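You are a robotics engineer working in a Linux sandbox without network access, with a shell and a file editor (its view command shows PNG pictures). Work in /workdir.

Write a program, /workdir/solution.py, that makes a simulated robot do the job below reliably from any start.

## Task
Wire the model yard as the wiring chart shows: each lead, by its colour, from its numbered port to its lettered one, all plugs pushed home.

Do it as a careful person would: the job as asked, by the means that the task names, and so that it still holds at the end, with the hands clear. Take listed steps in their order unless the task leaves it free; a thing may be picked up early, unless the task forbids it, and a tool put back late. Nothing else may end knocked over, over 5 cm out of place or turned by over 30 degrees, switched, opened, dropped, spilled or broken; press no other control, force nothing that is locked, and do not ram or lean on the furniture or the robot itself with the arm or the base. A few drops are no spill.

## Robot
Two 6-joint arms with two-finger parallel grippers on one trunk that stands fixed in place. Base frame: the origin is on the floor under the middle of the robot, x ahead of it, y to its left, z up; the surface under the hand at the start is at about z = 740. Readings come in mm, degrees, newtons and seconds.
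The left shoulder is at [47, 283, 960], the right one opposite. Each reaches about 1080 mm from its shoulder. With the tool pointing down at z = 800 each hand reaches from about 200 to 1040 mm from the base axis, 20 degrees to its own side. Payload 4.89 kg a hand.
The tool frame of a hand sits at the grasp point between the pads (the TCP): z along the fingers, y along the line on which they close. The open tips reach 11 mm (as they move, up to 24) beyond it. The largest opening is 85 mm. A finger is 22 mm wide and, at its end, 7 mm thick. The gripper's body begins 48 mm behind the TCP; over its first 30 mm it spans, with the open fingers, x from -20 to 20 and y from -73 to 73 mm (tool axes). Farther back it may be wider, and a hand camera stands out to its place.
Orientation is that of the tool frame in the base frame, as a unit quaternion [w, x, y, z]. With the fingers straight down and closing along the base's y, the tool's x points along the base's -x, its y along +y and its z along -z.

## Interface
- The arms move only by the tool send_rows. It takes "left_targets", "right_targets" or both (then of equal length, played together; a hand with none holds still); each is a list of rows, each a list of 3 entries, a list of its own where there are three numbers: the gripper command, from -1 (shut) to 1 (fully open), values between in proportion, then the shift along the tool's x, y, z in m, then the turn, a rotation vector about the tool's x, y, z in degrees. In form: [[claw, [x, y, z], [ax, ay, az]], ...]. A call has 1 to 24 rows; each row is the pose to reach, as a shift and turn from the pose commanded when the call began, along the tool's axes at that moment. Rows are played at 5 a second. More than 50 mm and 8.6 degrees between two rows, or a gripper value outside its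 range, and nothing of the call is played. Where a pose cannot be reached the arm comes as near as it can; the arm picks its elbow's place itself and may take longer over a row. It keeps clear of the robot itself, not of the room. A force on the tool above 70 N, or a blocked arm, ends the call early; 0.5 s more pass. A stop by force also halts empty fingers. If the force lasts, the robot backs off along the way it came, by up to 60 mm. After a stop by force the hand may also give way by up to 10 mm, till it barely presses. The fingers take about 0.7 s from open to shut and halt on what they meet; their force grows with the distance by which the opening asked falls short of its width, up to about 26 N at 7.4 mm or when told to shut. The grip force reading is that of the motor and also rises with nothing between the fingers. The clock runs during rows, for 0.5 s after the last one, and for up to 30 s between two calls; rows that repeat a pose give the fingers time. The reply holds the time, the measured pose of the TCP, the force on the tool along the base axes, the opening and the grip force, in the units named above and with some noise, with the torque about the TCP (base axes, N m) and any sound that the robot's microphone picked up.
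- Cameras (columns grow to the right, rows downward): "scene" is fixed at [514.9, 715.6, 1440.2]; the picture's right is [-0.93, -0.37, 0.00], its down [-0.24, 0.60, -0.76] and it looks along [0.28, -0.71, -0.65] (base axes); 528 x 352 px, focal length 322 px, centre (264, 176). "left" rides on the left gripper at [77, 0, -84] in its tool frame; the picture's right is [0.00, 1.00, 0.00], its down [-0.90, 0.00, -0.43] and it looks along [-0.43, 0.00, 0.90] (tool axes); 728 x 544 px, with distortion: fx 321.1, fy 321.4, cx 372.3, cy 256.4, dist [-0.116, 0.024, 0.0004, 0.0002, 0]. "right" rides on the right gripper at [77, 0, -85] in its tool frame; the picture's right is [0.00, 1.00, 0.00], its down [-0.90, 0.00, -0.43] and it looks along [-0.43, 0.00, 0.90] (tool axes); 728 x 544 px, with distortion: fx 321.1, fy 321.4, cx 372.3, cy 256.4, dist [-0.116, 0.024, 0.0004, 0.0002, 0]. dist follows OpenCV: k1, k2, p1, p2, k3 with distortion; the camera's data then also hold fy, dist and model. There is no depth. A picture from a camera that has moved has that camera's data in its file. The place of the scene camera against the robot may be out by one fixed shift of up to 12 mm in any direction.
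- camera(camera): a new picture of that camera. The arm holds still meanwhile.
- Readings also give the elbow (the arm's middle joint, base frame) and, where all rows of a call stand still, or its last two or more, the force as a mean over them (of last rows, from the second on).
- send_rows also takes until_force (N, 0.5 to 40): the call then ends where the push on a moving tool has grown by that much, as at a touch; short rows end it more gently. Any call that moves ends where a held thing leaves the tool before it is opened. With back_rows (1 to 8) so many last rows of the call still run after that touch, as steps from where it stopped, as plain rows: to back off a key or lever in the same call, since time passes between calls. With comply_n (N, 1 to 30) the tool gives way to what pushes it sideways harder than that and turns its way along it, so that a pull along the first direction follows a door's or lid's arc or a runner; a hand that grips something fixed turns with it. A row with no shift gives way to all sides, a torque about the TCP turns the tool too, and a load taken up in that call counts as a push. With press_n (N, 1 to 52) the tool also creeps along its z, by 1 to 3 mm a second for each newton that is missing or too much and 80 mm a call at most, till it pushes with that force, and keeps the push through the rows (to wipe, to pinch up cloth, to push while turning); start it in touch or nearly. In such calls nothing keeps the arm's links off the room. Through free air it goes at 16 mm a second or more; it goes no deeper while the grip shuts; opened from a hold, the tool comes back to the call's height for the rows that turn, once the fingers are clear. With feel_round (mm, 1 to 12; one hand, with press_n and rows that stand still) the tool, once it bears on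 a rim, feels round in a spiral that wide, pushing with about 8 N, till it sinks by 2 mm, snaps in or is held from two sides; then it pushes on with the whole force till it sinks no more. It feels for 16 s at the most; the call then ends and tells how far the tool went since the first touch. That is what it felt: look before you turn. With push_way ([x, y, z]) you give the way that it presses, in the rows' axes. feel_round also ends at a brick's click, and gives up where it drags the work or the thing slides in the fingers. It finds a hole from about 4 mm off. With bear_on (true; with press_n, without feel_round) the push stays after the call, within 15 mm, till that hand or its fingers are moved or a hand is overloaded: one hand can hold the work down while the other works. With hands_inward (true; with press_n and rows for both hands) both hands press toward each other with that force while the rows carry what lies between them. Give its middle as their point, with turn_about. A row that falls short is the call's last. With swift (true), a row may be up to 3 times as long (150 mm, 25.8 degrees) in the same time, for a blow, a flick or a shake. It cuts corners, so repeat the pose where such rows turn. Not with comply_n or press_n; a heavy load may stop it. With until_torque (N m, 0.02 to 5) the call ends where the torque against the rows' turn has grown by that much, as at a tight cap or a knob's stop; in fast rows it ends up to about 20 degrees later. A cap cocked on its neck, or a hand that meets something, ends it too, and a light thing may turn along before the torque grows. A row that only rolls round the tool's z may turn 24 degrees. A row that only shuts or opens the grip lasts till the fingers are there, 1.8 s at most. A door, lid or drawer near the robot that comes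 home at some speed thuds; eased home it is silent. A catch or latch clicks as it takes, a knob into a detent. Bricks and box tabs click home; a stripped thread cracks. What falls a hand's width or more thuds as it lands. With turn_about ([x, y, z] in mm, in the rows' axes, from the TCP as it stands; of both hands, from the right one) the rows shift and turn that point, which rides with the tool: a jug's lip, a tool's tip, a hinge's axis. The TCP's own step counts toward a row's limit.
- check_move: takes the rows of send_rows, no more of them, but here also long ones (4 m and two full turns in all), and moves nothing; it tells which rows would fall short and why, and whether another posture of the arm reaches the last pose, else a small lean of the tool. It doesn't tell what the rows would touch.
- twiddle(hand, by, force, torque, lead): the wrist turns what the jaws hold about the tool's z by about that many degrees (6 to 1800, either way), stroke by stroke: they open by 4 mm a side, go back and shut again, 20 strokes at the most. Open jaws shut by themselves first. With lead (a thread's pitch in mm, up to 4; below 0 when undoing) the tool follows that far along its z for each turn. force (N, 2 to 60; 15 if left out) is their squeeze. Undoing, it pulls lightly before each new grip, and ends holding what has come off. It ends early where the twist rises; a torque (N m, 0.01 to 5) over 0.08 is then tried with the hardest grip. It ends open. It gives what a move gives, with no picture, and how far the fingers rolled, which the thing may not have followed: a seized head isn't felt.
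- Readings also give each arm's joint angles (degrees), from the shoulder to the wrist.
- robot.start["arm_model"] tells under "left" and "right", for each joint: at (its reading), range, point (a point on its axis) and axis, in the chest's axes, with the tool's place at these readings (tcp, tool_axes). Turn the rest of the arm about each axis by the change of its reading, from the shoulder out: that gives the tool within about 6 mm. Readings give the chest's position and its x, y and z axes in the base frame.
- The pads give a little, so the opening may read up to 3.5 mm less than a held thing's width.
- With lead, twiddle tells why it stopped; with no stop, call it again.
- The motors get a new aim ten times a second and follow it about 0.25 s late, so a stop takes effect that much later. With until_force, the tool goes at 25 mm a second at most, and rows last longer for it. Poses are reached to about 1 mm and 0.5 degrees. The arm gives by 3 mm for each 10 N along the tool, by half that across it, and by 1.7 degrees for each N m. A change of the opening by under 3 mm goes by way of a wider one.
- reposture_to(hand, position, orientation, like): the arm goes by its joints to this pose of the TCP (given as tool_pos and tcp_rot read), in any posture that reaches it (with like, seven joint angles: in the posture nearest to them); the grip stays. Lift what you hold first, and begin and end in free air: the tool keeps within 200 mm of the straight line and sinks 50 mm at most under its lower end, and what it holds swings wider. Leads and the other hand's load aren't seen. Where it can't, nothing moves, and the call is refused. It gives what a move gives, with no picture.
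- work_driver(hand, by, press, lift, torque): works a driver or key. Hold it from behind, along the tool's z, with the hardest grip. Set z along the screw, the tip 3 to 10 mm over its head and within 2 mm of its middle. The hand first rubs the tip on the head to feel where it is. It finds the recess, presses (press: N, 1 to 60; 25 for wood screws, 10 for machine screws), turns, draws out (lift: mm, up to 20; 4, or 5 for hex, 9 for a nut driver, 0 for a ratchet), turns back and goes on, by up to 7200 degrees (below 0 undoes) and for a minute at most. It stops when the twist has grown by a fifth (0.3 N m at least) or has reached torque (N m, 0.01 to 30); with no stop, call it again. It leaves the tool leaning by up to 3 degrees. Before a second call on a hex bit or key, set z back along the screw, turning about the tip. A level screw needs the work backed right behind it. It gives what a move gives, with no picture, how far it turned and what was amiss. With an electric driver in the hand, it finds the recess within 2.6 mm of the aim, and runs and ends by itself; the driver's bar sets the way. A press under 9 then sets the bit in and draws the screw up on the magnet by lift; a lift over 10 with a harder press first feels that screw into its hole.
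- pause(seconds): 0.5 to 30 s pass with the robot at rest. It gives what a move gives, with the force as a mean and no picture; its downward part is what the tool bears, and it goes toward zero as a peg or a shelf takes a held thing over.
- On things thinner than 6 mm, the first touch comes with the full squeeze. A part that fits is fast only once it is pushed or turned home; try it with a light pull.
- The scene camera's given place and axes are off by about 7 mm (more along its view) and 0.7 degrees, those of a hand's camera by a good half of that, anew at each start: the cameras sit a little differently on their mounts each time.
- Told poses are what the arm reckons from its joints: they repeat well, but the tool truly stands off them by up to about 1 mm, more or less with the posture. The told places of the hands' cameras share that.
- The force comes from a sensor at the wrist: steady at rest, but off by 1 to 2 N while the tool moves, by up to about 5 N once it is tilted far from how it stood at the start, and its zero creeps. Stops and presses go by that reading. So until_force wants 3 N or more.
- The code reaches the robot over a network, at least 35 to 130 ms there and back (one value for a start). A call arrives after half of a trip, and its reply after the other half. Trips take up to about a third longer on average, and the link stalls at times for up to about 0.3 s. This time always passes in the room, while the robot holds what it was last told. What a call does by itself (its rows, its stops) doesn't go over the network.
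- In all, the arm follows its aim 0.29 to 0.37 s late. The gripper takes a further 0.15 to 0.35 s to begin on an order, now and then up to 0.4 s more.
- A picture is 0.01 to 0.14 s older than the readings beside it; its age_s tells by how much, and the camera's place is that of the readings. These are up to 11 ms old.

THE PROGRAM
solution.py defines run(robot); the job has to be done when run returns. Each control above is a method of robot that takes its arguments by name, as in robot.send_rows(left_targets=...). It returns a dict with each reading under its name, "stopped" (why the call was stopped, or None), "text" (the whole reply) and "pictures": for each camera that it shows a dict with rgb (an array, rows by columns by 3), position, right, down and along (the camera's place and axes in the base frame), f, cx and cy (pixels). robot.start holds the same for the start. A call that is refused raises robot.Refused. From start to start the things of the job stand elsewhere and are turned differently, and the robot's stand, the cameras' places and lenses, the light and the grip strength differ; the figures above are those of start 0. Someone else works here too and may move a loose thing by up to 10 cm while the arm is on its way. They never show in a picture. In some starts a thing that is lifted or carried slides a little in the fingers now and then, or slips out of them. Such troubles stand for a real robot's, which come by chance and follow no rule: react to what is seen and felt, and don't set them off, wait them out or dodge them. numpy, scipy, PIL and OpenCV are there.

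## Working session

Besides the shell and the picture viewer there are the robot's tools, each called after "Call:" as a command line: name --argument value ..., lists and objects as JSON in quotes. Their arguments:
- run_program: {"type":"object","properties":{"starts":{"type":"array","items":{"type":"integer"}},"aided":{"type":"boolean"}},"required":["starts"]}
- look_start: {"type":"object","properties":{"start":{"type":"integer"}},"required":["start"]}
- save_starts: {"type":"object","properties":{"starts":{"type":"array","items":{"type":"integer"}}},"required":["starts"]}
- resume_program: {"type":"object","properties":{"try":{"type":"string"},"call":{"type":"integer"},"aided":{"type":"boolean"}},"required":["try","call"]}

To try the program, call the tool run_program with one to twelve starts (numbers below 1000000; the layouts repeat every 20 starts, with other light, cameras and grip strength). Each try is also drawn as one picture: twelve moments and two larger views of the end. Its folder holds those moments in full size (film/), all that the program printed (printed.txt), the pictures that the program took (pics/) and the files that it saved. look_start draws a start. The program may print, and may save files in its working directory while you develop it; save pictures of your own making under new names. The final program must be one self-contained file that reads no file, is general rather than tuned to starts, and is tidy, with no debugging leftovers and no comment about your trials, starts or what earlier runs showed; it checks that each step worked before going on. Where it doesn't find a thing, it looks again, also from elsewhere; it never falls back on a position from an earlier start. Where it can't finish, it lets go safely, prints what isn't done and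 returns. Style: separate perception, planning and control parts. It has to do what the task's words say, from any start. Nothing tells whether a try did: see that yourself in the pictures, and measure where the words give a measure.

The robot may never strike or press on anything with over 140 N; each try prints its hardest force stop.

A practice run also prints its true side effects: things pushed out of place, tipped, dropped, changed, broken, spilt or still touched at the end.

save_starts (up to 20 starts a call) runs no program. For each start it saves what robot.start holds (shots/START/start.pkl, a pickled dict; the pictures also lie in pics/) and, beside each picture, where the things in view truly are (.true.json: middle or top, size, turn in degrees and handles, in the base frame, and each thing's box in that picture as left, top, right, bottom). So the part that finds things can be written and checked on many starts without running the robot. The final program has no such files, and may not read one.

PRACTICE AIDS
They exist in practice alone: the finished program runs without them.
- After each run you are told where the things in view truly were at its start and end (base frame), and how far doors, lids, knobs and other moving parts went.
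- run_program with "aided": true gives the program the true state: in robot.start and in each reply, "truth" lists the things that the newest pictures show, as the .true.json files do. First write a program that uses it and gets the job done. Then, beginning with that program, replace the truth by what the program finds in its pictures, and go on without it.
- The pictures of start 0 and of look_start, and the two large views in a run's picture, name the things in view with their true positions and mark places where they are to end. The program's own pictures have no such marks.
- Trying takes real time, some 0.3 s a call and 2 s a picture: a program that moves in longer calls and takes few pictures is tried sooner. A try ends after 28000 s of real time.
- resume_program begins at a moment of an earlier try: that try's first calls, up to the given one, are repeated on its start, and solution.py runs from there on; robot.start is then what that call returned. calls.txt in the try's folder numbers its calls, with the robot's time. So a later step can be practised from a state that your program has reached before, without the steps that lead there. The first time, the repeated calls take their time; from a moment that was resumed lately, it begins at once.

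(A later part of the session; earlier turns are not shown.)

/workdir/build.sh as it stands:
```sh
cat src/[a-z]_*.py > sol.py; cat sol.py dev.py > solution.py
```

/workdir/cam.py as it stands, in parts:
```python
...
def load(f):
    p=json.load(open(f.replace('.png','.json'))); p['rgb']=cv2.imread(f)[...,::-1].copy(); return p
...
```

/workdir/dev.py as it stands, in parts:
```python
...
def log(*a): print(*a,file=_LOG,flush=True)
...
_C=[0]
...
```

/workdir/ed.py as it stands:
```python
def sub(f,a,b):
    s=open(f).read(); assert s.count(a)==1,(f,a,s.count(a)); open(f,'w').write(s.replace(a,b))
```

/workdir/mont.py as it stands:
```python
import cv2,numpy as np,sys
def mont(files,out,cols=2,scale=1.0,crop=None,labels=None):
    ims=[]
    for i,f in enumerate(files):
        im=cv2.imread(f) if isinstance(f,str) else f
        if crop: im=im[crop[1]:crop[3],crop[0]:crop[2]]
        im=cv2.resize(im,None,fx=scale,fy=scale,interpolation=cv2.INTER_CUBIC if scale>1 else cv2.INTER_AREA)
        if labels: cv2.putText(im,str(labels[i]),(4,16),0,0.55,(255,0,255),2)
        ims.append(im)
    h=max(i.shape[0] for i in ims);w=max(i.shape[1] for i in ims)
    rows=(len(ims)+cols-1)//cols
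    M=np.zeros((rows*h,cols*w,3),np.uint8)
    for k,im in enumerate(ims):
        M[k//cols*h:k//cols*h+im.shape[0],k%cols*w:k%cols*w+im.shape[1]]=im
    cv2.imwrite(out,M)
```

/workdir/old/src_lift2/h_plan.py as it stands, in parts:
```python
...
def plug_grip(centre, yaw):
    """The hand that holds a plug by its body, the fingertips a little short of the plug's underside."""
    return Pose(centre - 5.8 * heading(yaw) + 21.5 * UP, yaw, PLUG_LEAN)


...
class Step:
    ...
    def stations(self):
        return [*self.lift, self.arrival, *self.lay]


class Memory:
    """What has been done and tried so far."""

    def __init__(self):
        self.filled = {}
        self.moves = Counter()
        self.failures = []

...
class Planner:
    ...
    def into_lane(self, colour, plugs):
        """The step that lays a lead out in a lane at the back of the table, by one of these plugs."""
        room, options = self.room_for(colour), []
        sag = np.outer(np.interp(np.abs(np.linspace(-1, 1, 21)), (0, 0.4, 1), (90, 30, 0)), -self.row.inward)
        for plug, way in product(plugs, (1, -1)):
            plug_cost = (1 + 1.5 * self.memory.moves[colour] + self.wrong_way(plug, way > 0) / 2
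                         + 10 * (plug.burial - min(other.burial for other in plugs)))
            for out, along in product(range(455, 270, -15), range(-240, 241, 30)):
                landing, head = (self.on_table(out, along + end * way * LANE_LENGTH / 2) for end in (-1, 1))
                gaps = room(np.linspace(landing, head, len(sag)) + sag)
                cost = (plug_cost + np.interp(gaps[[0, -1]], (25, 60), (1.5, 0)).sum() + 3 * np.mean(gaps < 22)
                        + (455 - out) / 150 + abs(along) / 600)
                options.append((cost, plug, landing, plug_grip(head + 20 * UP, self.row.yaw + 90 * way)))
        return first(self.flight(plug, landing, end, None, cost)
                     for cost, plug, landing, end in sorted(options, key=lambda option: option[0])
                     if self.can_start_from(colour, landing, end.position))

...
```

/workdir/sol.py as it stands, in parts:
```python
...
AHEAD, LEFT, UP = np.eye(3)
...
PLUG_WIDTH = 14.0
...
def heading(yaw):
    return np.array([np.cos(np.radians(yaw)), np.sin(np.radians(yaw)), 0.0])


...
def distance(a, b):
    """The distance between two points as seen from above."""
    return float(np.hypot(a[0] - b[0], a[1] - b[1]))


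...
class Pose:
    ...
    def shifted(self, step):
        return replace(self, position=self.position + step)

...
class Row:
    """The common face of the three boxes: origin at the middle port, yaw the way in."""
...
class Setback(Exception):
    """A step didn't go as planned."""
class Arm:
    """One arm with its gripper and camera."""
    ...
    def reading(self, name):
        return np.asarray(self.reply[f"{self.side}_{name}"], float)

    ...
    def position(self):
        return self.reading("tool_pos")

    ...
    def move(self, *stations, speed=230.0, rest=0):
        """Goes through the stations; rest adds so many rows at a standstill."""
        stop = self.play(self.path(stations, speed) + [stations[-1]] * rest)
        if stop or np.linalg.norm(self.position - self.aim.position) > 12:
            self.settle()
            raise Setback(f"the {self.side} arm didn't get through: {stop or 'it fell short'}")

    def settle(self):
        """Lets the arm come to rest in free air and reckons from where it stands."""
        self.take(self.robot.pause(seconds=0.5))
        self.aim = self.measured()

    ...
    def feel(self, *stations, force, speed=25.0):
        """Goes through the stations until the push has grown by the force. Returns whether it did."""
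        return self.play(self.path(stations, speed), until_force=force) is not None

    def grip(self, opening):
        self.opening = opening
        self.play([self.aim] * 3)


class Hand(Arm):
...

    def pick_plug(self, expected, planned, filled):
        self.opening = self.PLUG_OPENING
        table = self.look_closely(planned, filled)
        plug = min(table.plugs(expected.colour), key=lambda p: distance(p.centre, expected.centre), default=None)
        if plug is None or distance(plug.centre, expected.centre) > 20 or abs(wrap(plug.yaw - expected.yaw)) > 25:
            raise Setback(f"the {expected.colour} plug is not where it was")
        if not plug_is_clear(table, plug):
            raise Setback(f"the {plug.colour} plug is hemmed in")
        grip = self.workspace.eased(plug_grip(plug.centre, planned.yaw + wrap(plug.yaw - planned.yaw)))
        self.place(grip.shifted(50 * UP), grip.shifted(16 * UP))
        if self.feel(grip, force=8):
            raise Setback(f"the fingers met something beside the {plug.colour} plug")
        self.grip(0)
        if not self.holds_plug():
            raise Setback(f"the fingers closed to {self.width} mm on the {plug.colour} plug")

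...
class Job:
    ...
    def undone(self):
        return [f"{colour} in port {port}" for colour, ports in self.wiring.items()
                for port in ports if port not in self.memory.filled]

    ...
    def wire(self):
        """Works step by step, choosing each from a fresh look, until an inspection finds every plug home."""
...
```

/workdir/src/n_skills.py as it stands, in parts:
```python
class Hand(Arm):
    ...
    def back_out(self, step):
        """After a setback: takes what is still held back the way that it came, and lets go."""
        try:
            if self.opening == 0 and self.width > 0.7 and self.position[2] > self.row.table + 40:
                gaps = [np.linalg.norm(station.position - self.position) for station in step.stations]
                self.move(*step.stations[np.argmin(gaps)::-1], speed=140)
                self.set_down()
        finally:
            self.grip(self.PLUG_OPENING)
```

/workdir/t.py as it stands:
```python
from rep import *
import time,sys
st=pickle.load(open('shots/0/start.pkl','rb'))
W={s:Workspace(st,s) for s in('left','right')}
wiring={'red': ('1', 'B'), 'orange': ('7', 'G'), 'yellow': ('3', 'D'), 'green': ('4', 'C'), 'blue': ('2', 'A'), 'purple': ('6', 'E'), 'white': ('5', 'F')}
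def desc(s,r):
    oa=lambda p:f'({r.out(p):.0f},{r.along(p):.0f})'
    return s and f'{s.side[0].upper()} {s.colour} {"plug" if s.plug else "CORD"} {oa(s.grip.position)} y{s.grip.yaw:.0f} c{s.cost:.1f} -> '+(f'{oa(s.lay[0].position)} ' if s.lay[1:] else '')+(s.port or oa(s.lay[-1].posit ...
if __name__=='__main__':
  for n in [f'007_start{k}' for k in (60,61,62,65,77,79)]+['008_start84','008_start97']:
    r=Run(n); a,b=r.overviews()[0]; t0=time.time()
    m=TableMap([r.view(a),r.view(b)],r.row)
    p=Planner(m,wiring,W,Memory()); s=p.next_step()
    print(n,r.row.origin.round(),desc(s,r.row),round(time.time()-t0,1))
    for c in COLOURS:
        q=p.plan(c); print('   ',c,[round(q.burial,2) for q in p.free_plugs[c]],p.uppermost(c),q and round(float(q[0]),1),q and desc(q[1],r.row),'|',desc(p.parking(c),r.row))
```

View /workdir/v/a.png

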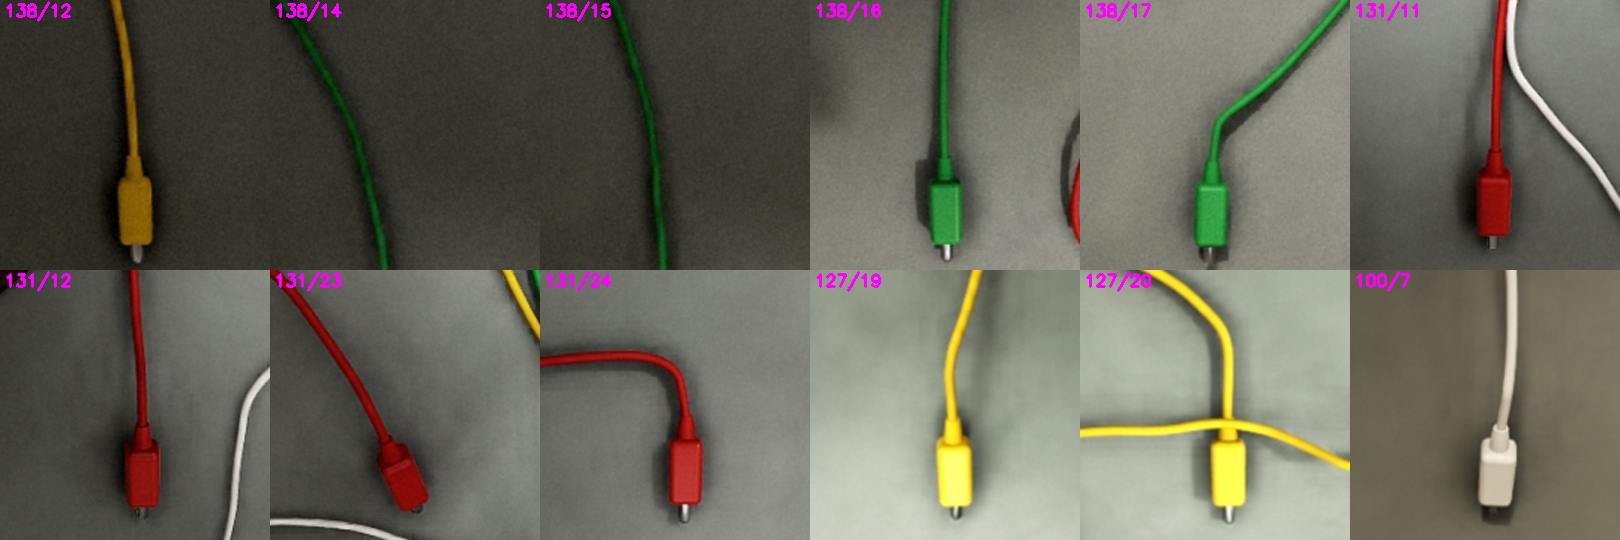

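```bash
cd /workdir && cat > mkres.py <<'E'
"""mkres.py RUN STEP NSTEPS [extra.py]: solution.py that goes on from just before the overview of a step"""
import sys,pickle,re,numpy as np
n,step,count=sys.argv[1],int(sys.argv[2]),int(sys.argv[3])
cal=pickle.load(open(f'runs/{n}/cal.pkl','rb')); st=pickle.load(open('shots/0/start.pkl','rb'))
T=open(f'runs/{n}/log.txt').read().split('STEP ')[1:]
filled={}
for s in T[:step-1]:
    h=s.splitlines()[0]; m=re.search(r' ([A-G1-7])( b[\d.]+)?$',h)
    if 'from' in h: filled.pop(h.split('from ')[1][0],None)
    elif m and 'SETBACK' not in s: filled[m[1]]=h.split()[2]
calls=[l.split() for l in open(f'runs/{n}/calls.txt')]
c=int(re.search(r'\n\s+(\d+) ',T[step-1])[1])
k=max(int(a[0]) for a,b in zip(calls,calls[1:]) if a[0].isdigit() and a[-1]==b[-1]=='camera' and int(a[0])<c)
print('resume at call',k-1,filled)
src=open('sol.py').read()+open('dev.py').read()+(open(sys.argv[4]).read() if len(sys.argv)>4 else '')+f'''
def _run(robot):
    robot.start.setdefault("arm_model",{ {s:{'point':np.array(st['arm_model'][s]['point']).tolist()} for s in('left','right')} })
    job=Job(robot)
    for s,(m,o,y) in { {s:(v[0].tolist(),v[1].tolist(),float(v[2])) for s,v in cal.items()} }.items():
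        h=job.hands[s]; h.mount=np.array(m); h.row=Row(np.array(o),y); h.settle()
    l,r=job.hands.values(); job.row=Row((l.row.origin+r.row.origin)/2,(l.row.yaw+r.row.yaw)/2)
    _pickle.dump({{s:(h.mount,h.row.origin,h.row.yaw) for s,h in job.hands.items()}},open('cal.pkl','wb'))
    job.wiring={{'red': ('1', 'B'), 'orange': ('7', 'G'), 'yellow': ('3', 'D'), 'green': ('4', 'C'), 'blue': ('2', 'A'), 'purple': ('6', 'E'), 'white': ('5', 'F')}}
    job.memory.filled={filled}
    job.MOST_STEPS={count}
    job.wire()
    print(job.undone())
'''
open('solution.py','w').write(src)
E
python - <<'E'
from ed import sub
sub('src/m_control.py' if 'def pick_plug' in open('src/m_control.py').read() else 'src/n_skills.py','''        if self.feel(grip, force=8):
            raise Setback(f"the fingers met something beside the {plug.colour} plug")
        self.grip(0)
''','''        if self.feel(grip.shifted(4.5 * UP), force=8):
            raise Setback(f"the fingers met something beside the {plug.colour} plug")
        self.grip(PLUG_WIDTH - 1.5)
        self.feel(grip.shifted(-1.5 * UP), force=15, speed=10)
        self.grip(0)
''')
E
cat > x1.py <<'E'

_grip=Arm.grip
def _g(self,o):
    def show(tag):
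        r=self.robot.camera(camera='scene'); _C[0]+=1
        t=[t for t in r.get('truth',[]) if 'plug' in t['name'] and distance(t.get('middle',t.get('top')),self.position)<25]
        log(tag,o,self.position,self.reading('ft_force'),self.width,self.reading('grasp_force'),t)
    show('before'); _grip(self,o); show('after')
Arm.grip=_g
E
sh build.sh; python mkres.py 011_start131 11 1 x1.py; python -c "
import json;print(json.load(open('shots/0/pics/000_scene.true.json')))" | cut -c1-900
```

```text
resume at call 229 {'G': 'orange', '7': 'orange', '2': 'blue', 'A': 'blue'}
{'time_s': 0.0, 'things': [{'name': 'red lead', 'centre': [543.0, -116.0, 743.0], 'corners': [[457.0, -111.0, 742.0], [462.0, -150.0, 742.0], [650.0, -126.0, 747.0], [641.0, -73.0, 747.0]], 'top_z': 747.0, 'box': [316, 171, 378, 191]}, {'name': 'red plug', 'centre': [662.0, -69.0, 747.0], 'size': [14.0, 14.0, 46.0], 'yaw': -81.0, 'tilt': 90, 'foot_top_z': [740.0, 754.0], 'box': [302, 178, 316, 184]}, {'name': 'red plug', 'centre': [671.0, -123.0, 747.0], 'size': [14.0, 14.0, 46.0], 'yaw': -81.0, 'tilt': 90, 'foot_top_z': [740.0, 754.0], 'box': [304, 168, 317, 174]}, {'name': 'blue lead', 'centre': [563.0, 377.0, 743.0], 'corners': [[478.0, 374.0, 742.0], [660.0, 331.0, 747.0], [670.0, 384.0, 747.0], [485.0, 411.0, 742.0]], 'top_z': 747.0, 'box': [254, 287, 342, 351]}, {'name': 'blue plug', 'centre': [691.0, 380.0, 747.0], 'size': [14.0, 14.0, 46.0], 'yaw': -101.0, 'tilt': 90, 'foot_top_z
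```

```bash
cd /workdir && sed -i "s/t.get('middle',t.get('top'))/t['centre']/; s/r=self.robot.camera(camera='scene')/r=self.robot.camera(camera=self.side)/" x1.py && python mkres.py 011_start131 11 1 x1.py
```

```text
resume at call 229 {'G': 'orange', '7': 'orange', '2': 'blue', 'A': 'blue'}
```

Call:
resume_program --try "011_start131" --call 229 --aided true

```text
start 131: the program ran to its end; ended at 533 s after 29 calls; force stops 0; side effects: none; picture: runs/012_start131/film.png
truly, at the start (base frame, mm): red lead middle [618.0, -110.0, 743.0]; red plug middle [742.0, -137.0, 747.0], turned -110.0 degrees; red plug middle [722.0, -186.0, 747.0], turned -116.0 degrees; blue lead middle [677.0, 318.0, 743.0]; blue plug middle [800.0, 353.0, 747.0], turned -86.0 degrees; blue plug middle [804.0, 299.0, 747.0], turned -86.0 degrees; yellow lead middle [680.0, -316.0, 743.0]; yellow plug middle [799.0, -367.0, 747.0], turned -126.0 degrees; yellow plug middle [767.0, -411.0, 747.0], turned -124.0 degrees; green lead middle [668.0, 83.0, 743.0]; green plug middle [797.0, 79.0, 747.0], turned -104.0 degrees; green plug middle [784.0, 27.0, 747.0], turned -104.0 degrees; white lead middle [617.0, -284.0, 744.0]; white plug middle [735.0, -241.0, 747.0], turned -86.0 degrees; white plug middle [748.0, -296.0, 747.0], turned -85.0 degrees; purple lead middle [629.0, 194.0, 743.0]
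truly, at the end (base frame, mm): red lead middle [670.0, 118.0, 766.0]; red plug middle [568.0, 273.0, 747.0], turned -36.0 degrees; red plug middle [826.0, 58.0, 775.0], turned -90.0 degrees; blue lead middle [718.0, 122.0, 762.0]; blue plug middle [826.0, 250.0, 774.0], turned 90.0 degrees; blue plug middle [826.0, 22.0, 774.0], turned -90.0 degrees; yellow lead middle [555.0, -14.0, 743.0]; yellow plug middle [624.0, -101.0, 747.0], turned -159.0 degrees; yellow plug middle [618.0, -138.0, 747.0], turned -148.0 degrees; green lead middle [385.0, 113.0, 743.0]; green plug middle [461.0, 299.0, 747.0], turned -13.0 degrees; green plug middle [427.0, -79.0, 749.0], turned -164.0 degrees; white lead middle [445.0, -113.0, 744.0]; white plug middle [505.0, 68.0, 750.0], turned -3.0 degrees; white plug middle [490.0, -296.0, 750.0], turned -174.0 degrees; purple lead middle [490.0, 32.0, 744.0]
['red in port B', 'yellow in port 3', 'yellow in port D', 'green in port 4', 'green in port C', 'purple in port 6', 'purple in port E', 'white in port 5', 'white in port F']
```

```bash
cd /workdir; cut -c1-330 runs/012_start131/log.txt
```

```text
STEP 1 L red plug (458,-130) y-80 c0.7 -> (260,327) 1
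before 12.5 [ 382.9 -184.   773.1] [-0.5 -0.4 -0.5] 26.5 0.0 [{'name': 'red plug', 'centre': [384.0, -188.0, 750.0], 'size': [14.0, 14.0, 46.0], 'yaw': -171.0, 'tilt': 76, 'foot_top_z': [738.0, 762.0]}]
after 12.5 [ 383.2 -184.5  773.1] [-0.4 -1.  -0.3] 14.0 3.6 [{'name': 'red plug', 'centre': [384.0, -188.0, 750.0], 'size': [14.0, 14.0, 46.0], 'yaw': -170.0, 'tilt': 76, 'foot_top_z': [738.0, 763.0]}]
before 0 [ 383.6 -184.6  768.7] [-1.  -0.2  2. ] 14.0 3.8 [{'name': 'red plug', 'centre': [384.0, -187.0, 748.0], 'size': [14.0, 14.0, 46.0], 'yaw': -170.0, 'tilt': 84, 'foot_top_z': [739.0, 757.0]}]
   17 left 507.4 [383.6, -184.7, 768.4] F [-0.9, -0.6, 1.0] w 14.0 None []
after 0 [ 383.6 -184.7  768.4] [-0.9 -0.6  1. ] 14.0 27.5 [{'name': 'red plug', 'centre': [384.0, -187.0, 748.0], 'size': [14.0, 14.0, 46.0], 'yaw': -170.0, 'tilt': 85, 'foot_top_z': [739.0, 757.0]}]
   19 left 512.5 [365.8, -49.5, 1255.9] F [-0.3, -0.4, -1.3] w 14.0 None []
   20 left 517.3 [579.3, 274.2, 1256.7] F [-0.8, -0.3, -1.2] w 14.0 None []
   21 left 522.5 [789.5, 55.7, 841.5] F [-0.1, 0.3, -0.1] w 14.0 None []
   22 left 524.5 [803.8, 56.1, 797.2] F [0.3, 0.5, -0.4] w 14.0 None []
   23 left 525.6 [803.8, 56.1, 797.2] F [0.8, 0.8, -0.4] w 14.0 None []
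   24 left 526.8 [804.3, 57.3, 796.2] F [-0.7, -0.3, -1.3] w 14.0 None []
   25 left 529.3 [823.4, 58.0, 796.0] F [-11.1, 2.8, 1.3] w 14.0 None ['heard: snap']
before 24.0 [823.4  58.  796. ] [-11.1   2.8   1.3] 14.0 27.4 [{'name': 'red plug', 'centre': [826.0, 58.0, 776.0], 'size': [14.0, 14.0, 46.0], 'yaw': -90.0, 'tilt': 84, 'foot_top_z': [767.0, 785.0]}]
after 24.0 [823.4  58.1 796. ] [-1.1  0.1 -0.9] 23.9 0.0 [{'name': 'red plug', 'centre': [826.0, 58.0, 775.0], 'size': [14.0, 14.0, 46.0], 'yaw': -90.0, 'tilt': 86, 'foot_top_z': [767.0, 784.0]}]
```

```bash
cd /workdir && python - <<'E'
from mont import mont
f=[f'runs/011_start131/map{k:02d}.jpg' for k in range(1,9)]+[f'runs/011_start138/map{k:02d}.jpg' for k in range(1,13)]
mont(f,'v/a.png',4,0.34)
E
```

```text
(no output)
```

View /workdir/v/a.png

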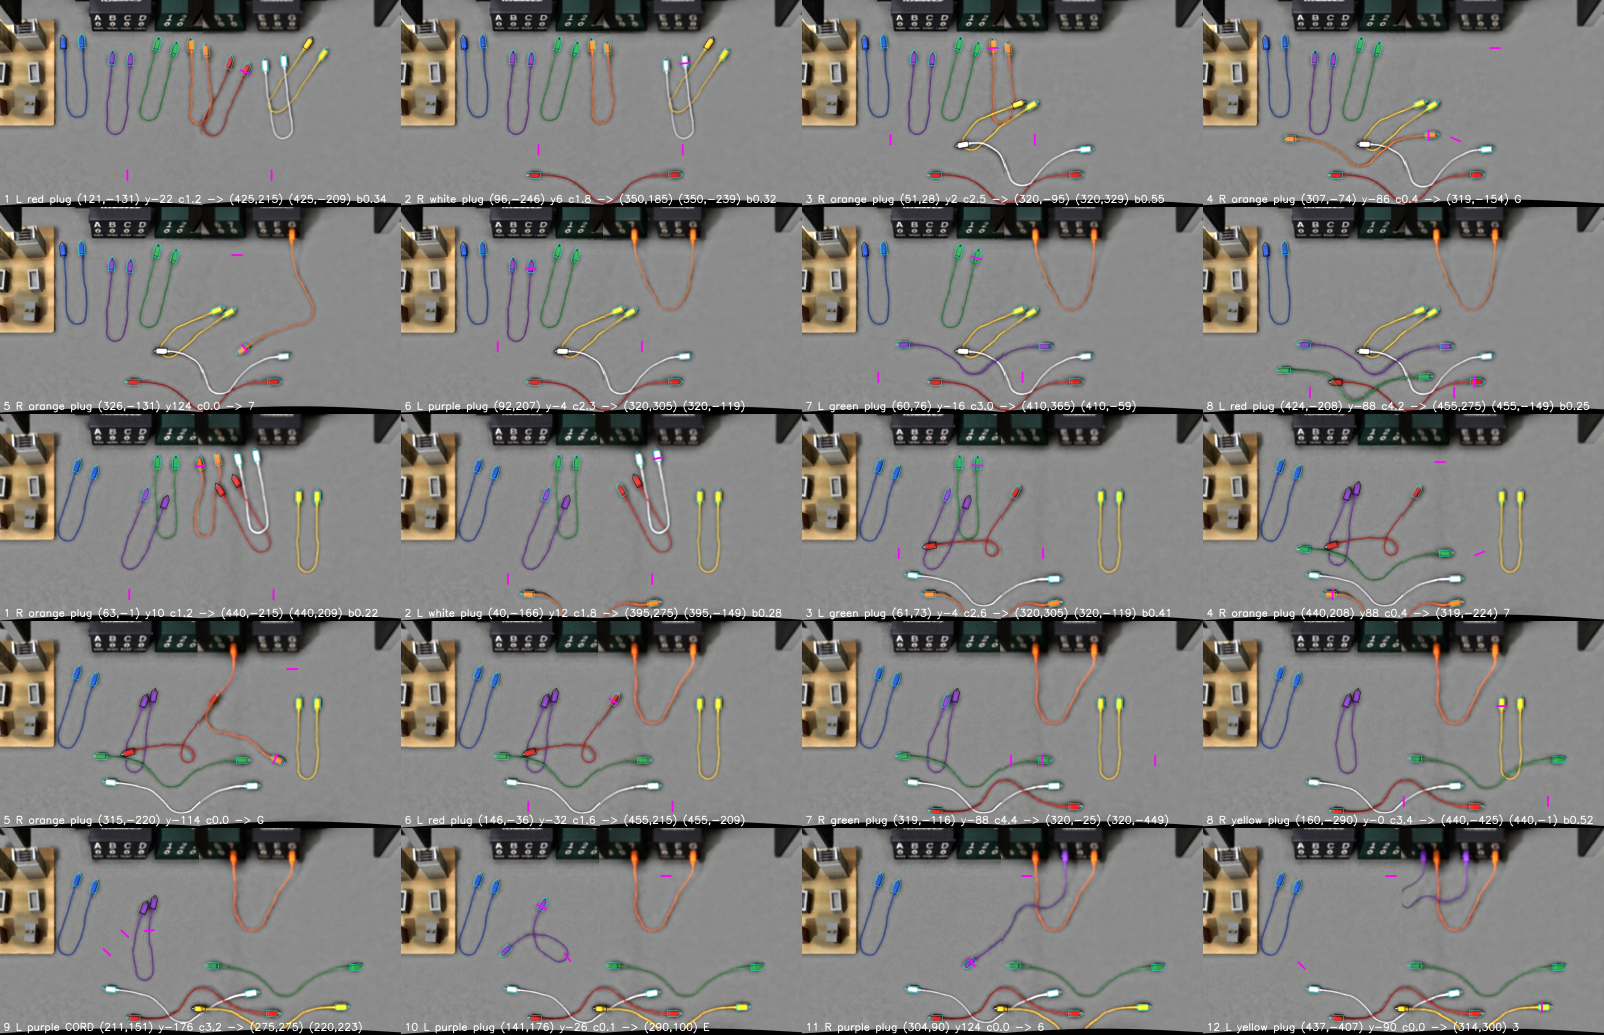

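```bash
cd /workdir && grep -n "class Hand" src/*.py && python - <<'E'
from ed import sub
sub('src/n_skills.py','''        if self.feel(grip.shifted(4.5 * UP), force=8):
            raise Setback(f"the fingers met something beside the {plug.colour} plug")
        self.grip(PLUG_WIDTH - 1.5)
        self.feel(grip.shifted(-1.5 * UP), force=15, speed=10)
        self.grip(0)
''','''        if self.feel(grip.shifted(5.5 * UP), force=8):
            raise Setback(f"the fingers met something beside the {plug.colour} plug")
        # A twisted cord can tip its plug up: slipping lightly down its sides lays it flat.
        self.grip(PLUG_WIDTH - 1.5)
        self.feel(grip.shifted(-UP), force=15, speed=10)
        self.grip(0)
''')
sub('src/h_plan.py','5.8 * heading(yaw) + 21.5 * UP','5.8 * heading(yaw) + 20.5 * UP')
sub('src/n_skills.py','''        """After a setback: takes what is still held back the way that it came, and lets go."""
        try:
            if self.opening == 0 and self.width > 0.7 and self.position[2] > self.row.table + 40:
                gaps = [np.linalg.norm(station.position - self.position) for station in step.stations]
                self.move(*step.stations[np.argmin(gaps)::-1], speed=140)
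''','''        """After a setback: puts down what is still held, and lets go."""
        try:
            if self.opening == 0 and self.width > 0.7 and self.position[2] > self.row.table + 40:
                self.move(*step.way_out(self.position), speed=140)
''')
sub('src/h_plan.py','''        return [*self.lift, self.arrival, *self.lay]
''','''        return [*self.lift, self.arrival, *self.lay]

    def way_out(self, position):
        """The way from a place on this step to where the lead can be put down: back, unless it is laid out already."""
        k = np.argmin([np.linalg.norm(station.position - position) for station in self.stations])
        here = self.stations[k]
        if self.lay[1:] and here is self.lay[-1]:
            return [here, here.shifted(-35 * heading(here.yaw))]
        return self.stations[k::-1]
''')
sub('src/h_plan.py','range(455, 270, -15)','range(440, 270, -15)')
sub('src/h_plan.py','(455 - out) / 150','(440 - out) / 150')
E
sh build.sh && python -c "import solution" && rm log.txt; python t.py | grep -v '^ ' 
```

```text
src/n_skills.py:1:class Hand(Arm):
007_start60 [790.  -0. 773.] R yellow plug (111,-354) y-30 c1.1 -> (440,215) (440,-209) 2.3
007_start61 [740.   1. 773.] L white plug (129,-226) y2 c1.1 -> (425,215) (425,-209) 2.1
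007_start62 [890. -99. 774.] L purple plug (56,93) y-28 c1.1 -> (425,215) (425,-209) 2.0
007_start65 [839.  -0. 773.] L red plug (54,-121) y-16 c1.1 -> (425,215) (425,-209) 2.0
007_start77 [790.   0. 773.] L orange plug (58,-29) y-12 c1.1 -> (425,215) (425,-209) 1.9
007_start79 [740.  51. 773.] R green plug (92,126) y8 c1.1 -> (425,-215) (425,209) 1.9
008_start84 [841. -50. 773.] L green plug (93,97) y-24 c1.1 -> (425,215) (425,-209) 2.0
008_start97 [789.   0. 773.] L orange plug (57,-30) y-14 c1.1 -> (425,215) (425,-209) 2.0
```

Call:
run_program --starts '[140,141,144,145,151,153,157,158]'

```text
start 140: the program ran to its end; ended at 944 s after 502 calls; force stops 0; side effects: none; picture: runs/013_start140/film.png
truly, at the start (base frame, mm): red lead middle [543.0, -116.0, 743.0]; red plug middle [662.0, -69.0, 747.0], turned -81.0 degrees; red plug middle [671.0, -123.0, 747.0], turned -81.0 degrees; blue lead middle [563.0, 377.0, 743.0]; blue plug middle [691.0, 380.0, 747.0], turned -101.0 degrees; blue plug middle [681.0, 327.0, 747.0], turned -101.0 degrees; yellow lead middle [587.0, -269.0, 744.0]; yellow plug middle [709.0, -310.0, 747.0], turned -121.0 degrees; yellow plug middle [681.0, -356.0, 747.0], turned -121.0 degrees; green lead middle [622.0, 173.0, 743.0]; green plug middle [747.0, 147.0, 747.0], turned -114.0 degrees; green plug middle [725.0, 97.0, 747.0], turned -114.0 degrees; white lead middle [576.0, -280.0, 744.0]; white plug middle [679.0, -200.0, 747.0], turned -69.0 degrees; white plug middle [699.0, -253.0, 747.0], turned -67.0 degrees; purple lead middle [626.0, 282.0, 743.0]
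truly, at the end (base frame, mm): red lead middle [659.0, 189.0, 751.0]; red plug middle [776.0, 260.0, 774.0], turned -90.0 degrees; red plug middle [776.0, 108.0, 774.0], turned -90.0 degrees; blue lead middle [665.0, 182.0, 756.0]; blue plug middle [776.0, 300.0, 774.0], turned -90.0 degrees; blue plug middle [776.0, 72.0, 774.0], turned -90.0 degrees; yellow lead middle [657.0, 101.0, 753.0]; yellow plug middle [776.0, 180.0, 774.0], turned -89.0 degrees; yellow plug middle [776.0, 36.0, 774.0], turned -90.0 degrees; green lead middle [664.0, 107.0, 751.0]; green plug middle [776.0, 220.0, 774.0], turned -90.0 degrees; green plug middle [776.0, 0.0, 773.0], turned -90.0 degrees; white lead middle [700.0, -123.0, 762.0]; white plug middle [776.0, -36.0, 774.0], turned -90.0 degrees; white plug middle [776.0, -230.0, 774.0], turned 90.0 degrees; purple lead middle [654.0, -126.0, 755.0]
all leads are wired

start 141: the program ran to its end; ended at 1317 s after 669 calls; force stops 0; side effects: none; picture: runs/013_start141/film.png
truly, at the start (base frame, mm): red lead middle [513.0, -148.0, 743.0]; red plug middle [620.0, -78.0, 747.0], turned -69.0 degrees; red plug middle [639.0, -128.0, 747.0], turned -72.0 degrees; blue lead middle [470.0, 246.0, 743.0]; blue plug middle [596.0, 270.0, 747.0], turned -91.0 degrees; blue plug middle [595.0, 216.0, 747.0], turned -91.0 degrees; yellow lead middle [543.0, -308.0, 743.0]; yellow plug middle [667.0, -276.0, 747.0], turned -87.0 degrees; yellow plug middle [670.0, -330.0, 747.0], turned -87.0 degrees; green lead middle [477.0, -7.0, 743.0]; green plug middle [590.0, 55.0, 747.0], turned -74.0 degrees; green plug middle [605.0, 3.0, 747.0], turned -74.0 degrees; white lead middle [482.0, -206.0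, 744.0]; white plug middle [598.0, -177.0, 747.0], turned -90.0 degrees; white plug middle [616.0, -227.0, 747.0], turned -90.0 degrees; purple lead middle [569.0, 245.0, 747.0]
truly, at the end (base frame, mm): red lead middle [607.0, 191.0, 754.0]; red plug middle [726.0, 260.0, 774.0], turned -90.0 degrees; red plug middle [726.0, 108.0, 774.0], turned -90.0 degrees; blue lead middle [616.0, 188.0, 752.0]; blue plug middle [726.0, 300.0, 774.0], turned -90.0 degrees; blue plug middle [726.0, 72.0, 774.0], turned -90.0 degrees; yellow lead middle [607.0, 100.0, 753.0]; yellow plug middle [726.0, 180.0, 774.0], turned -90.0 degrees; yellow plug middle [726.0, 36.0, 774.0], turned -90.0 degrees; green lead middle [614.0, 108.0, 753.0]; green plug middle [726.0, 220.0, 774.0], turned -90.0 degrees; green plug middle [726.0, 0.0, 774.0], turned -90.0 degrees; white lead middle [611.0, -139.0, 754.0]; white plug middle [726.0, -36.0, 774.0], turned -90.0 degrees; white plug middle [726.0, -230.0, 774.0], turned -90.0 degrees; purple lead middle [606.0, -120.0, 755.0]
the white plug is hemmed in
the white plug is hemmed in
all leads are wired

start 144: the program ran to its end; ended at 926 s after 491 calls; force stops 0; side effects: none; picture: runs/013_start144/film.png
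truly, at the start (base frame, mm): red lead middle [645.0, -152.0, 743.0]; red plug middle [772.0, -133.0, 747.0], turned -94.0 degrees; red plug middle [769.0, -187.0, 747.0], turned -94.0 degrees; blue lead middle [617.0, 233.0, 743.0]; blue plug middle [710.0, 319.0, 747.0], turned -57.0 degrees; blue plug middle [739.0, 276.0, 747.0], turned -57.0 degrees; yellow lead middle [672.0, -410.0, 743.0]; yellow plug middle [798.0, -384.0, 747.0], turned -90.0 degrees; yellow plug middle [797.0, -438.0, 747.0], turned -90.0 degrees; green lead middle [647.0, 121.0, 745.0]; green plug middle [773.0, 96.0, 747.0], turned -114.0 degrees; green plug middle [751.0, 47.0, 747.0], turned -113.0 degrees; white lead middle [586.0, -293.0, 743.0]; white plug middle [698.0, -230.0, 747.0], turned -72.0 degrees; white plug middle [714.0, -281.0, 747.0], turned -72.0 degrees; purple lead middle [614.0, 129.0, 743.0]
truly, at the end (base frame, mm): red lead middle [707.0, 128.0, 753.0]; red plug middle [826.0, 210.0, 774.0], turned -90.0 degrees; red plug middle [826.0, 58.0, 774.0], turned -90.0 degrees; blue lead middle [716.0, 134.0, 752.0]; blue plug middle [826.0, 250.0, 774.0], turned -90.0 degrees; blue plug middle [826.0, 22.0, 774.0], turned -90.0 degrees; yellow lead middle [707.0, 50.0, 754.0]; yellow plug middle [826.0, 130.0, 774.0], turned -90.0 degrees; yellow plug middle [826.0, -14.0, 774.0], turned -90.0 degrees; green lead middle [715.0, 58.0, 752.0]; green plug middle [826.0, 170.0, 774.0], turned -90.0 degrees; green plug middle [826.0, -50.0, 774.0], turned -90.0 degrees; white lead middle [711.0, -181.0, 752.0]; white plug middle [826.0, -86.0, 774.0], turned -90.0 degrees; white plug middle [826.0, -280.0, 774.0], turned -90.0 degrees; purple lead middle [707.0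, -201.0, 758.0]
all leads are wired

start 145: the program ran to its end; ended at 878 s after 468 calls; force stops 0; side effects: none; picture: runs/013_start145/film.png
truly, at the start (base frame, mm): red lead middle [672.0, -66.0, 743.0]; red plug middle [795.0, -72.0, 747.0], turned -100.0 degrees; red plug middle [791.0, -125.0, 747.0], turned -110.0 degrees; blue lead middle [680.0, 416.0, 748.0]; blue plug middle [805.0, 397.0, 747.0], turned -114.0 degrees; blue plug middle [784.0, 347.0, 747.0], turned -114.0 degrees; yellow lead middle [549.0, -308.0, 743.0]; yellow plug middle [673.0, -278.0, 747.0], turned -88.0 degrees; yellow plug middle [675.0, -332.0, 747.0], turned -88.0 degrees; green lead middle [607.0, 54.0, 743.0]; green plug middle [720.0, 119.0, 747.0], turned -70.0 degrees; green plug middle [731.0, 72.0, 747.0], turned -70.0 degrees; white lead middle [646.0, -156.0, 743.0]; white plug middle [766.0, -201.0, 747.0], turned -123.0 degrees; white plug middle [737.0, -247.0, 747.0], turned -123.0 degrees; purple lead middle [656.0, 267.0, 743.0]
truly, at the end (base frame, mm): red lead middle [708.0, 190.0, 751.0]; red plug middle [826.0, 260.0, 774.0], turned -90.0 degrees; red plug middle [826.0, 108.0, 774.0], turned -90.0 degrees; blue lead middle [716.0, 181.0, 757.0]; blue plug middle [826.0, 300.0, 774.0], turned -90.0 degrees; blue plug middle [826.0, 72.0, 774.0], turned -90.0 degrees; yellow lead middle [707.0, 100.0, 754.0]; yellow plug middle [826.0, 180.0, 774.0], turned -90.0 degrees; yellow plug middle [826.0, 36.0, 774.0], turned -90.0 degrees; green lead middle [715.0, 107.0, 751.0]; green plug middle [826.0, 220.0, 774.0], turned -89.0 degrees; green plug middle [826.0, 0.0, 774.0], turned -90.0 degrees; white lead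 middle [711.0, -132.0, 752.0]; white plug middle [826.0, -36.0, 774.0], turned -90.0 degrees; white plug middle [826.0, -230.0, 774.0], turned -90.0 degrees; purple lead middle [705.0, -122.0, 754.0]
all leads are wired

start 151: the program ran to its end; ended at 1248 s after 623 calls; force stops 0; side effects: none; picture: runs/013_start151/film.png
truly, at the start (base frame, mm): red lead middle [618.0, -110.0, 743.0]; red plug middle [742.0, -137.0, 747.0], turned -110.0 degrees; red plug middle [722.0, -185.0, 747.0], turned -116.0 degrees; blue lead middle [677.0, 318.0, 743.0]; blue plug middle [800.0, 354.0, 747.0], turned -86.0 degrees; blue plug middle [804.0, 300.0, 747.0], turned -86.0 degrees; yellow lead middle [680.0, -316.0, 743.0]; yellow plug middle [799.0, -366.0, 747.0], turned -125.0 degrees; yellow plug middle [767.0, -410.0, 747.0], turned -124.0 degrees; green lead middle [668.0, 83.0, 743.0]; green plug middle [797.0, 79.0, 747.0], turned -104.0 degrees; green plug middle [784.0, 27.0, 747.0], turned -104.0 degrees; white lead middle [617.0, -284.0, 744.0]; white plug middle [735.0, -241.0, 747.0], turned -86.0 degrees; white plug middle [748.0, -296.0, 747.0], turned -85.0 degrees; purple lead middle [629.0, 194.0, 743.0]
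truly, at the end (base frame, mm): red lead middle [707.0, 140.0, 754.0]; red plug middle [826.0, 210.0, 774.0], turned -90.0 degrees; red plug middle [826.0, 58.0, 774.0], turned -90.0 degrees; blue lead middle [716.0, 133.0, 752.0]; blue plug middle [826.0, 250.0, 774.0], turned -90.0 degrees; blue plug middle [826.0, 22.0, 775.0], turned -90.0 degrees; yellow lead middle [707.0, 51.0, 754.0]; yellow plug middle [826.0, 130.0, 774.0], turned -90.0 degrees; yellow plug middle [826.0, -14.0, 774.0], turned -90.0 degrees; green lead middle [715.0, 59.0, 751.0]; green plug middle [826.0, 170.0, 774.0], turned -90.0 degrees; green plug middle [826.0, -50.0, 774.0], turned -90.0 degrees; white lead middle [712.0, -192.0, 756.0]; white plug middle [826.0, -86.0, 774.0], turned -90.0 degrees; white plug middle [826.0, -280.0, 775.0], turned -90.0 degrees; purple lead middle [707.0, -190.0, 754.0]
all leads are wired

start 153: the program ran to its end; ended at 1130 s after 561 calls; force stops 0; side effects: none; picture: runs/013_start153/film.png
truly, at the start (base frame, mm): red lead middle [588.0, -89.0, 743.0]; red plug middle [715.0, -91.0, 747.0], turned -101.0 degrees; red plug middle [704.0, -143.0, 747.0], turned -102.0 degrees; blue lead middle [521.0, 195.0, 743.0]; blue plug middle [649.0, 207.0, 747.0], turned -97.0 degrees; blue plug middle [642.0, 153.0, 747.0], turned -97.0 degrees; yellow lead middle [684.0, -411.0, 743.0]; yellow plug middle [784.0, -331.0, 747.0], turned -64.0 degrees; yellow plug middle [808.0, -379.0, 747.0], turned -64.0 degrees; green lead middle [624.0, 140.0, 743.0]; green plug middle [752.0, 134.0, 747.0], turned -105.0 degrees; green plug middle [739.0, 82.0, 747.0], turned -104.0 degrees; white lead middle [615.0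, -209.0, 743.0]; white plug middle [741.0, -183.0, 747.0], turned -91.0 degrees; white plug middle [740.0, -237.0, 747.0], turned -91.0 degrees; purple lead middle [589.0, 228.0, 747.0]
truly, at the end (base frame, mm): red lead middle [657.0, 190.0, 753.0]; red plug middle [776.0, 260.0, 774.0], turned -90.0 degrees; red plug middle [776.0, 108.0, 774.0], turned -90.0 degrees; blue lead middle [666.0, 186.0, 751.0]; blue plug middle [776.0, 300.0, 774.0], turned -90.0 degrees; blue plug middle [776.0, 72.0, 773.0], turned -90.0 degrees; yellow lead middle [657.0, 100.0, 755.0]; yellow plug middle [776.0, 180.0, 774.0], turned -90.0 degrees; yellow plug middle [776.0, 36.0, 774.0], turned -90.0 degrees; green lead middle [666.0, 103.0, 754.0]; green plug middle [776.0, 220.0, 774.0], turned -90.0 degrees; green plug middle [776.0, 0.0, 774.0], turned 53.0 degrees; white lead middle [661.0, -136.0, 752.0]; white plug middle [776.0, -36.0, 774.0], turned -90.0 degrees; white plug middle [776.0, -230.0, 773.0], turned -90.0 degrees; purple lead middle [655.0, -134.0, 755.0]
the yellow plug is hemmed in
the yellow plug is hemmed in
all leads are wired

start 157: the program ran to its end; ended at 1065 s after 565 calls; force stops 0; side effects: none; picture: runs/013_start157/film.png
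truly, at the start (base frame, mm): red lead middle [526.0, -115.0, 743.0]; red plug middle [630.0, -57.0, 747.0], turned -87.0 degrees; red plug middle [661.0, -105.0, 747.0], turned -72.0 degrees; blue lead middle [610.0, 268.0, 745.0]; blue plug middle [710.0, 346.0, 747.0], turned -67.0 degrees; blue plug middle [736.0, 298.0, 747.0], turned -59.0 degrees; yellow lead middle [665.0, -395.0, 743.0]; yellow plug middle [774.0, -327.0, 747.0], turned -70.0 degrees; yellow plug middle [793.0, -378.0, 747.0], turned -70.0 degrees; green lead middle [539.0, 41.0, 744.0]; green plug middle [665.0, 63.0, 747.0], turned -92.0 degrees; green plug middle [664.0, 9.0, 747.0], turned -95.0 degrees; white lead middle [537.0, -170.0, 744.0]; white plug middle [664.0, -193.0, 747.0], turned -108.0 degrees; white plug middle [644.0, -242.0, 747.0], turned -115.0 degrees; purple lead middle [603.0, 254.0, 743.0]
truly, at the end (base frame, mm): red lead middle [657.0, 189.0, 753.0]; red plug middle [776.0, 260.0, 774.0], turned -90.0 degrees; red plug middle [776.0, 108.0, 774.0], turned -90.0 degrees; blue lead middle [667.0, 191.0, 757.0]; blue plug middle [776.0, 72.0, 774.0], turned 168.0 degrees; blue plug middle [776.0, 300.0, 774.0], turned 90.0 degrees; yellow lead middle [657.0, 115.0, 754.0]; yellow plug middle [776.0, 180.0, 774.0], turned -90.0 degrees; yellow plug middle [776.0, 36.0, 774.0], turned -90.0 degrees; green lead middle [665.0, 112.0, 752.0]; green plug middle [776.0, 220.0, 774.0], turned -90.0 degrees; green plug middle [776.0, 0.0, 774.0], turned -90.0 degrees; white lead middle [662.0, -129.0, 751.0]; white plug middle [776.0, -36.0, 774.0], turned -90.0 degrees; white plug middle [776.0, -230.0, 774.0], turned -90.0 degrees; purple lead middle [655.0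, -140.0, 755.0]
all leads are wired

start 158: the program ran to its end; ended at 1067 s after 565 calls; force stops 0; side effects: none; picture: runs/013_start158/film.png
truly, at the start (base frame, mm): red lead middle [558.0, -95.0, 743.0]; red plug middle [654.0, -10.0, 747.0], turned -61.0 degrees; red plug middle [680.0, -57.0, 747.0], turned -62.0 degrees; blue lead middle [596.0, 425.0, 743.0]; blue plug middle [725.0, 413.0, 747.0], turned -111.0 degrees; blue plug middle [705.0, 362.0, 747.0], turned -111.0 degrees; yellow lead middle [511.0, -266.0, 743.0]; yellow plug middle [637.0, -240.0, 747.0], turned -90.0 degrees; yellow plug middle [637.0, -294.0, 747.0], turned -90.0 degrees; green lead middle [608.0, 151.0, 743.0]; green plug middle [735.0, 179.0, 747.0], turned -93.0 degrees; green plug middle [733.0, 125.0, 747.0], turned -92.0 degrees; white lead middle [625.0, -111.0, 743.0]; white plug middle [744.0, -63.0, 747.0], turned -79.0 degrees; white plug middle [754.0, -116.0, 747.0], turned -79.0 degrees; purple lead middle [512.0, 230.0, 743.0]
truly, at the end (base frame, mm): red lead middle [700.0, 199.0, 765.0]; red plug middle [776.0, 158.0, 774.0], turned -34.0 degrees; red plug middle [776.0, 310.0, 774.0], turned -90.0 degrees; blue lead middle [665.0, 228.0, 758.0]; blue plug middle [776.0, 350.0, 774.0], turned 106.0 degrees; blue plug middle [776.0, 122.0, 774.0], turned -90.0 degrees; yellow lead middle [657.0, 155.0, 752.0]; yellow plug middle [776.0, 230.0, 774.0], turned -90.0 degrees; yellow plug middle [776.0, 86.0, 774.0], turned -90.0 degrees; green lead middle [665.0, 159.0, 752.0]; green plug middle [776.0, 270.0, 774.0], turned -90.0 degrees; green plug middle [776.0, 50.0, 774.0], turned -90.0 degrees; white lead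 middle [661.0, -88.0, 754.0]; white plug middle [776.0, 14.0, 774.0], turned -90.0 degrees; white plug middle [776.0, -180.0, 774.0], turned -90.0 degrees; purple lead middle [657.0, -88.0, 750.0]
all leads are wired
```

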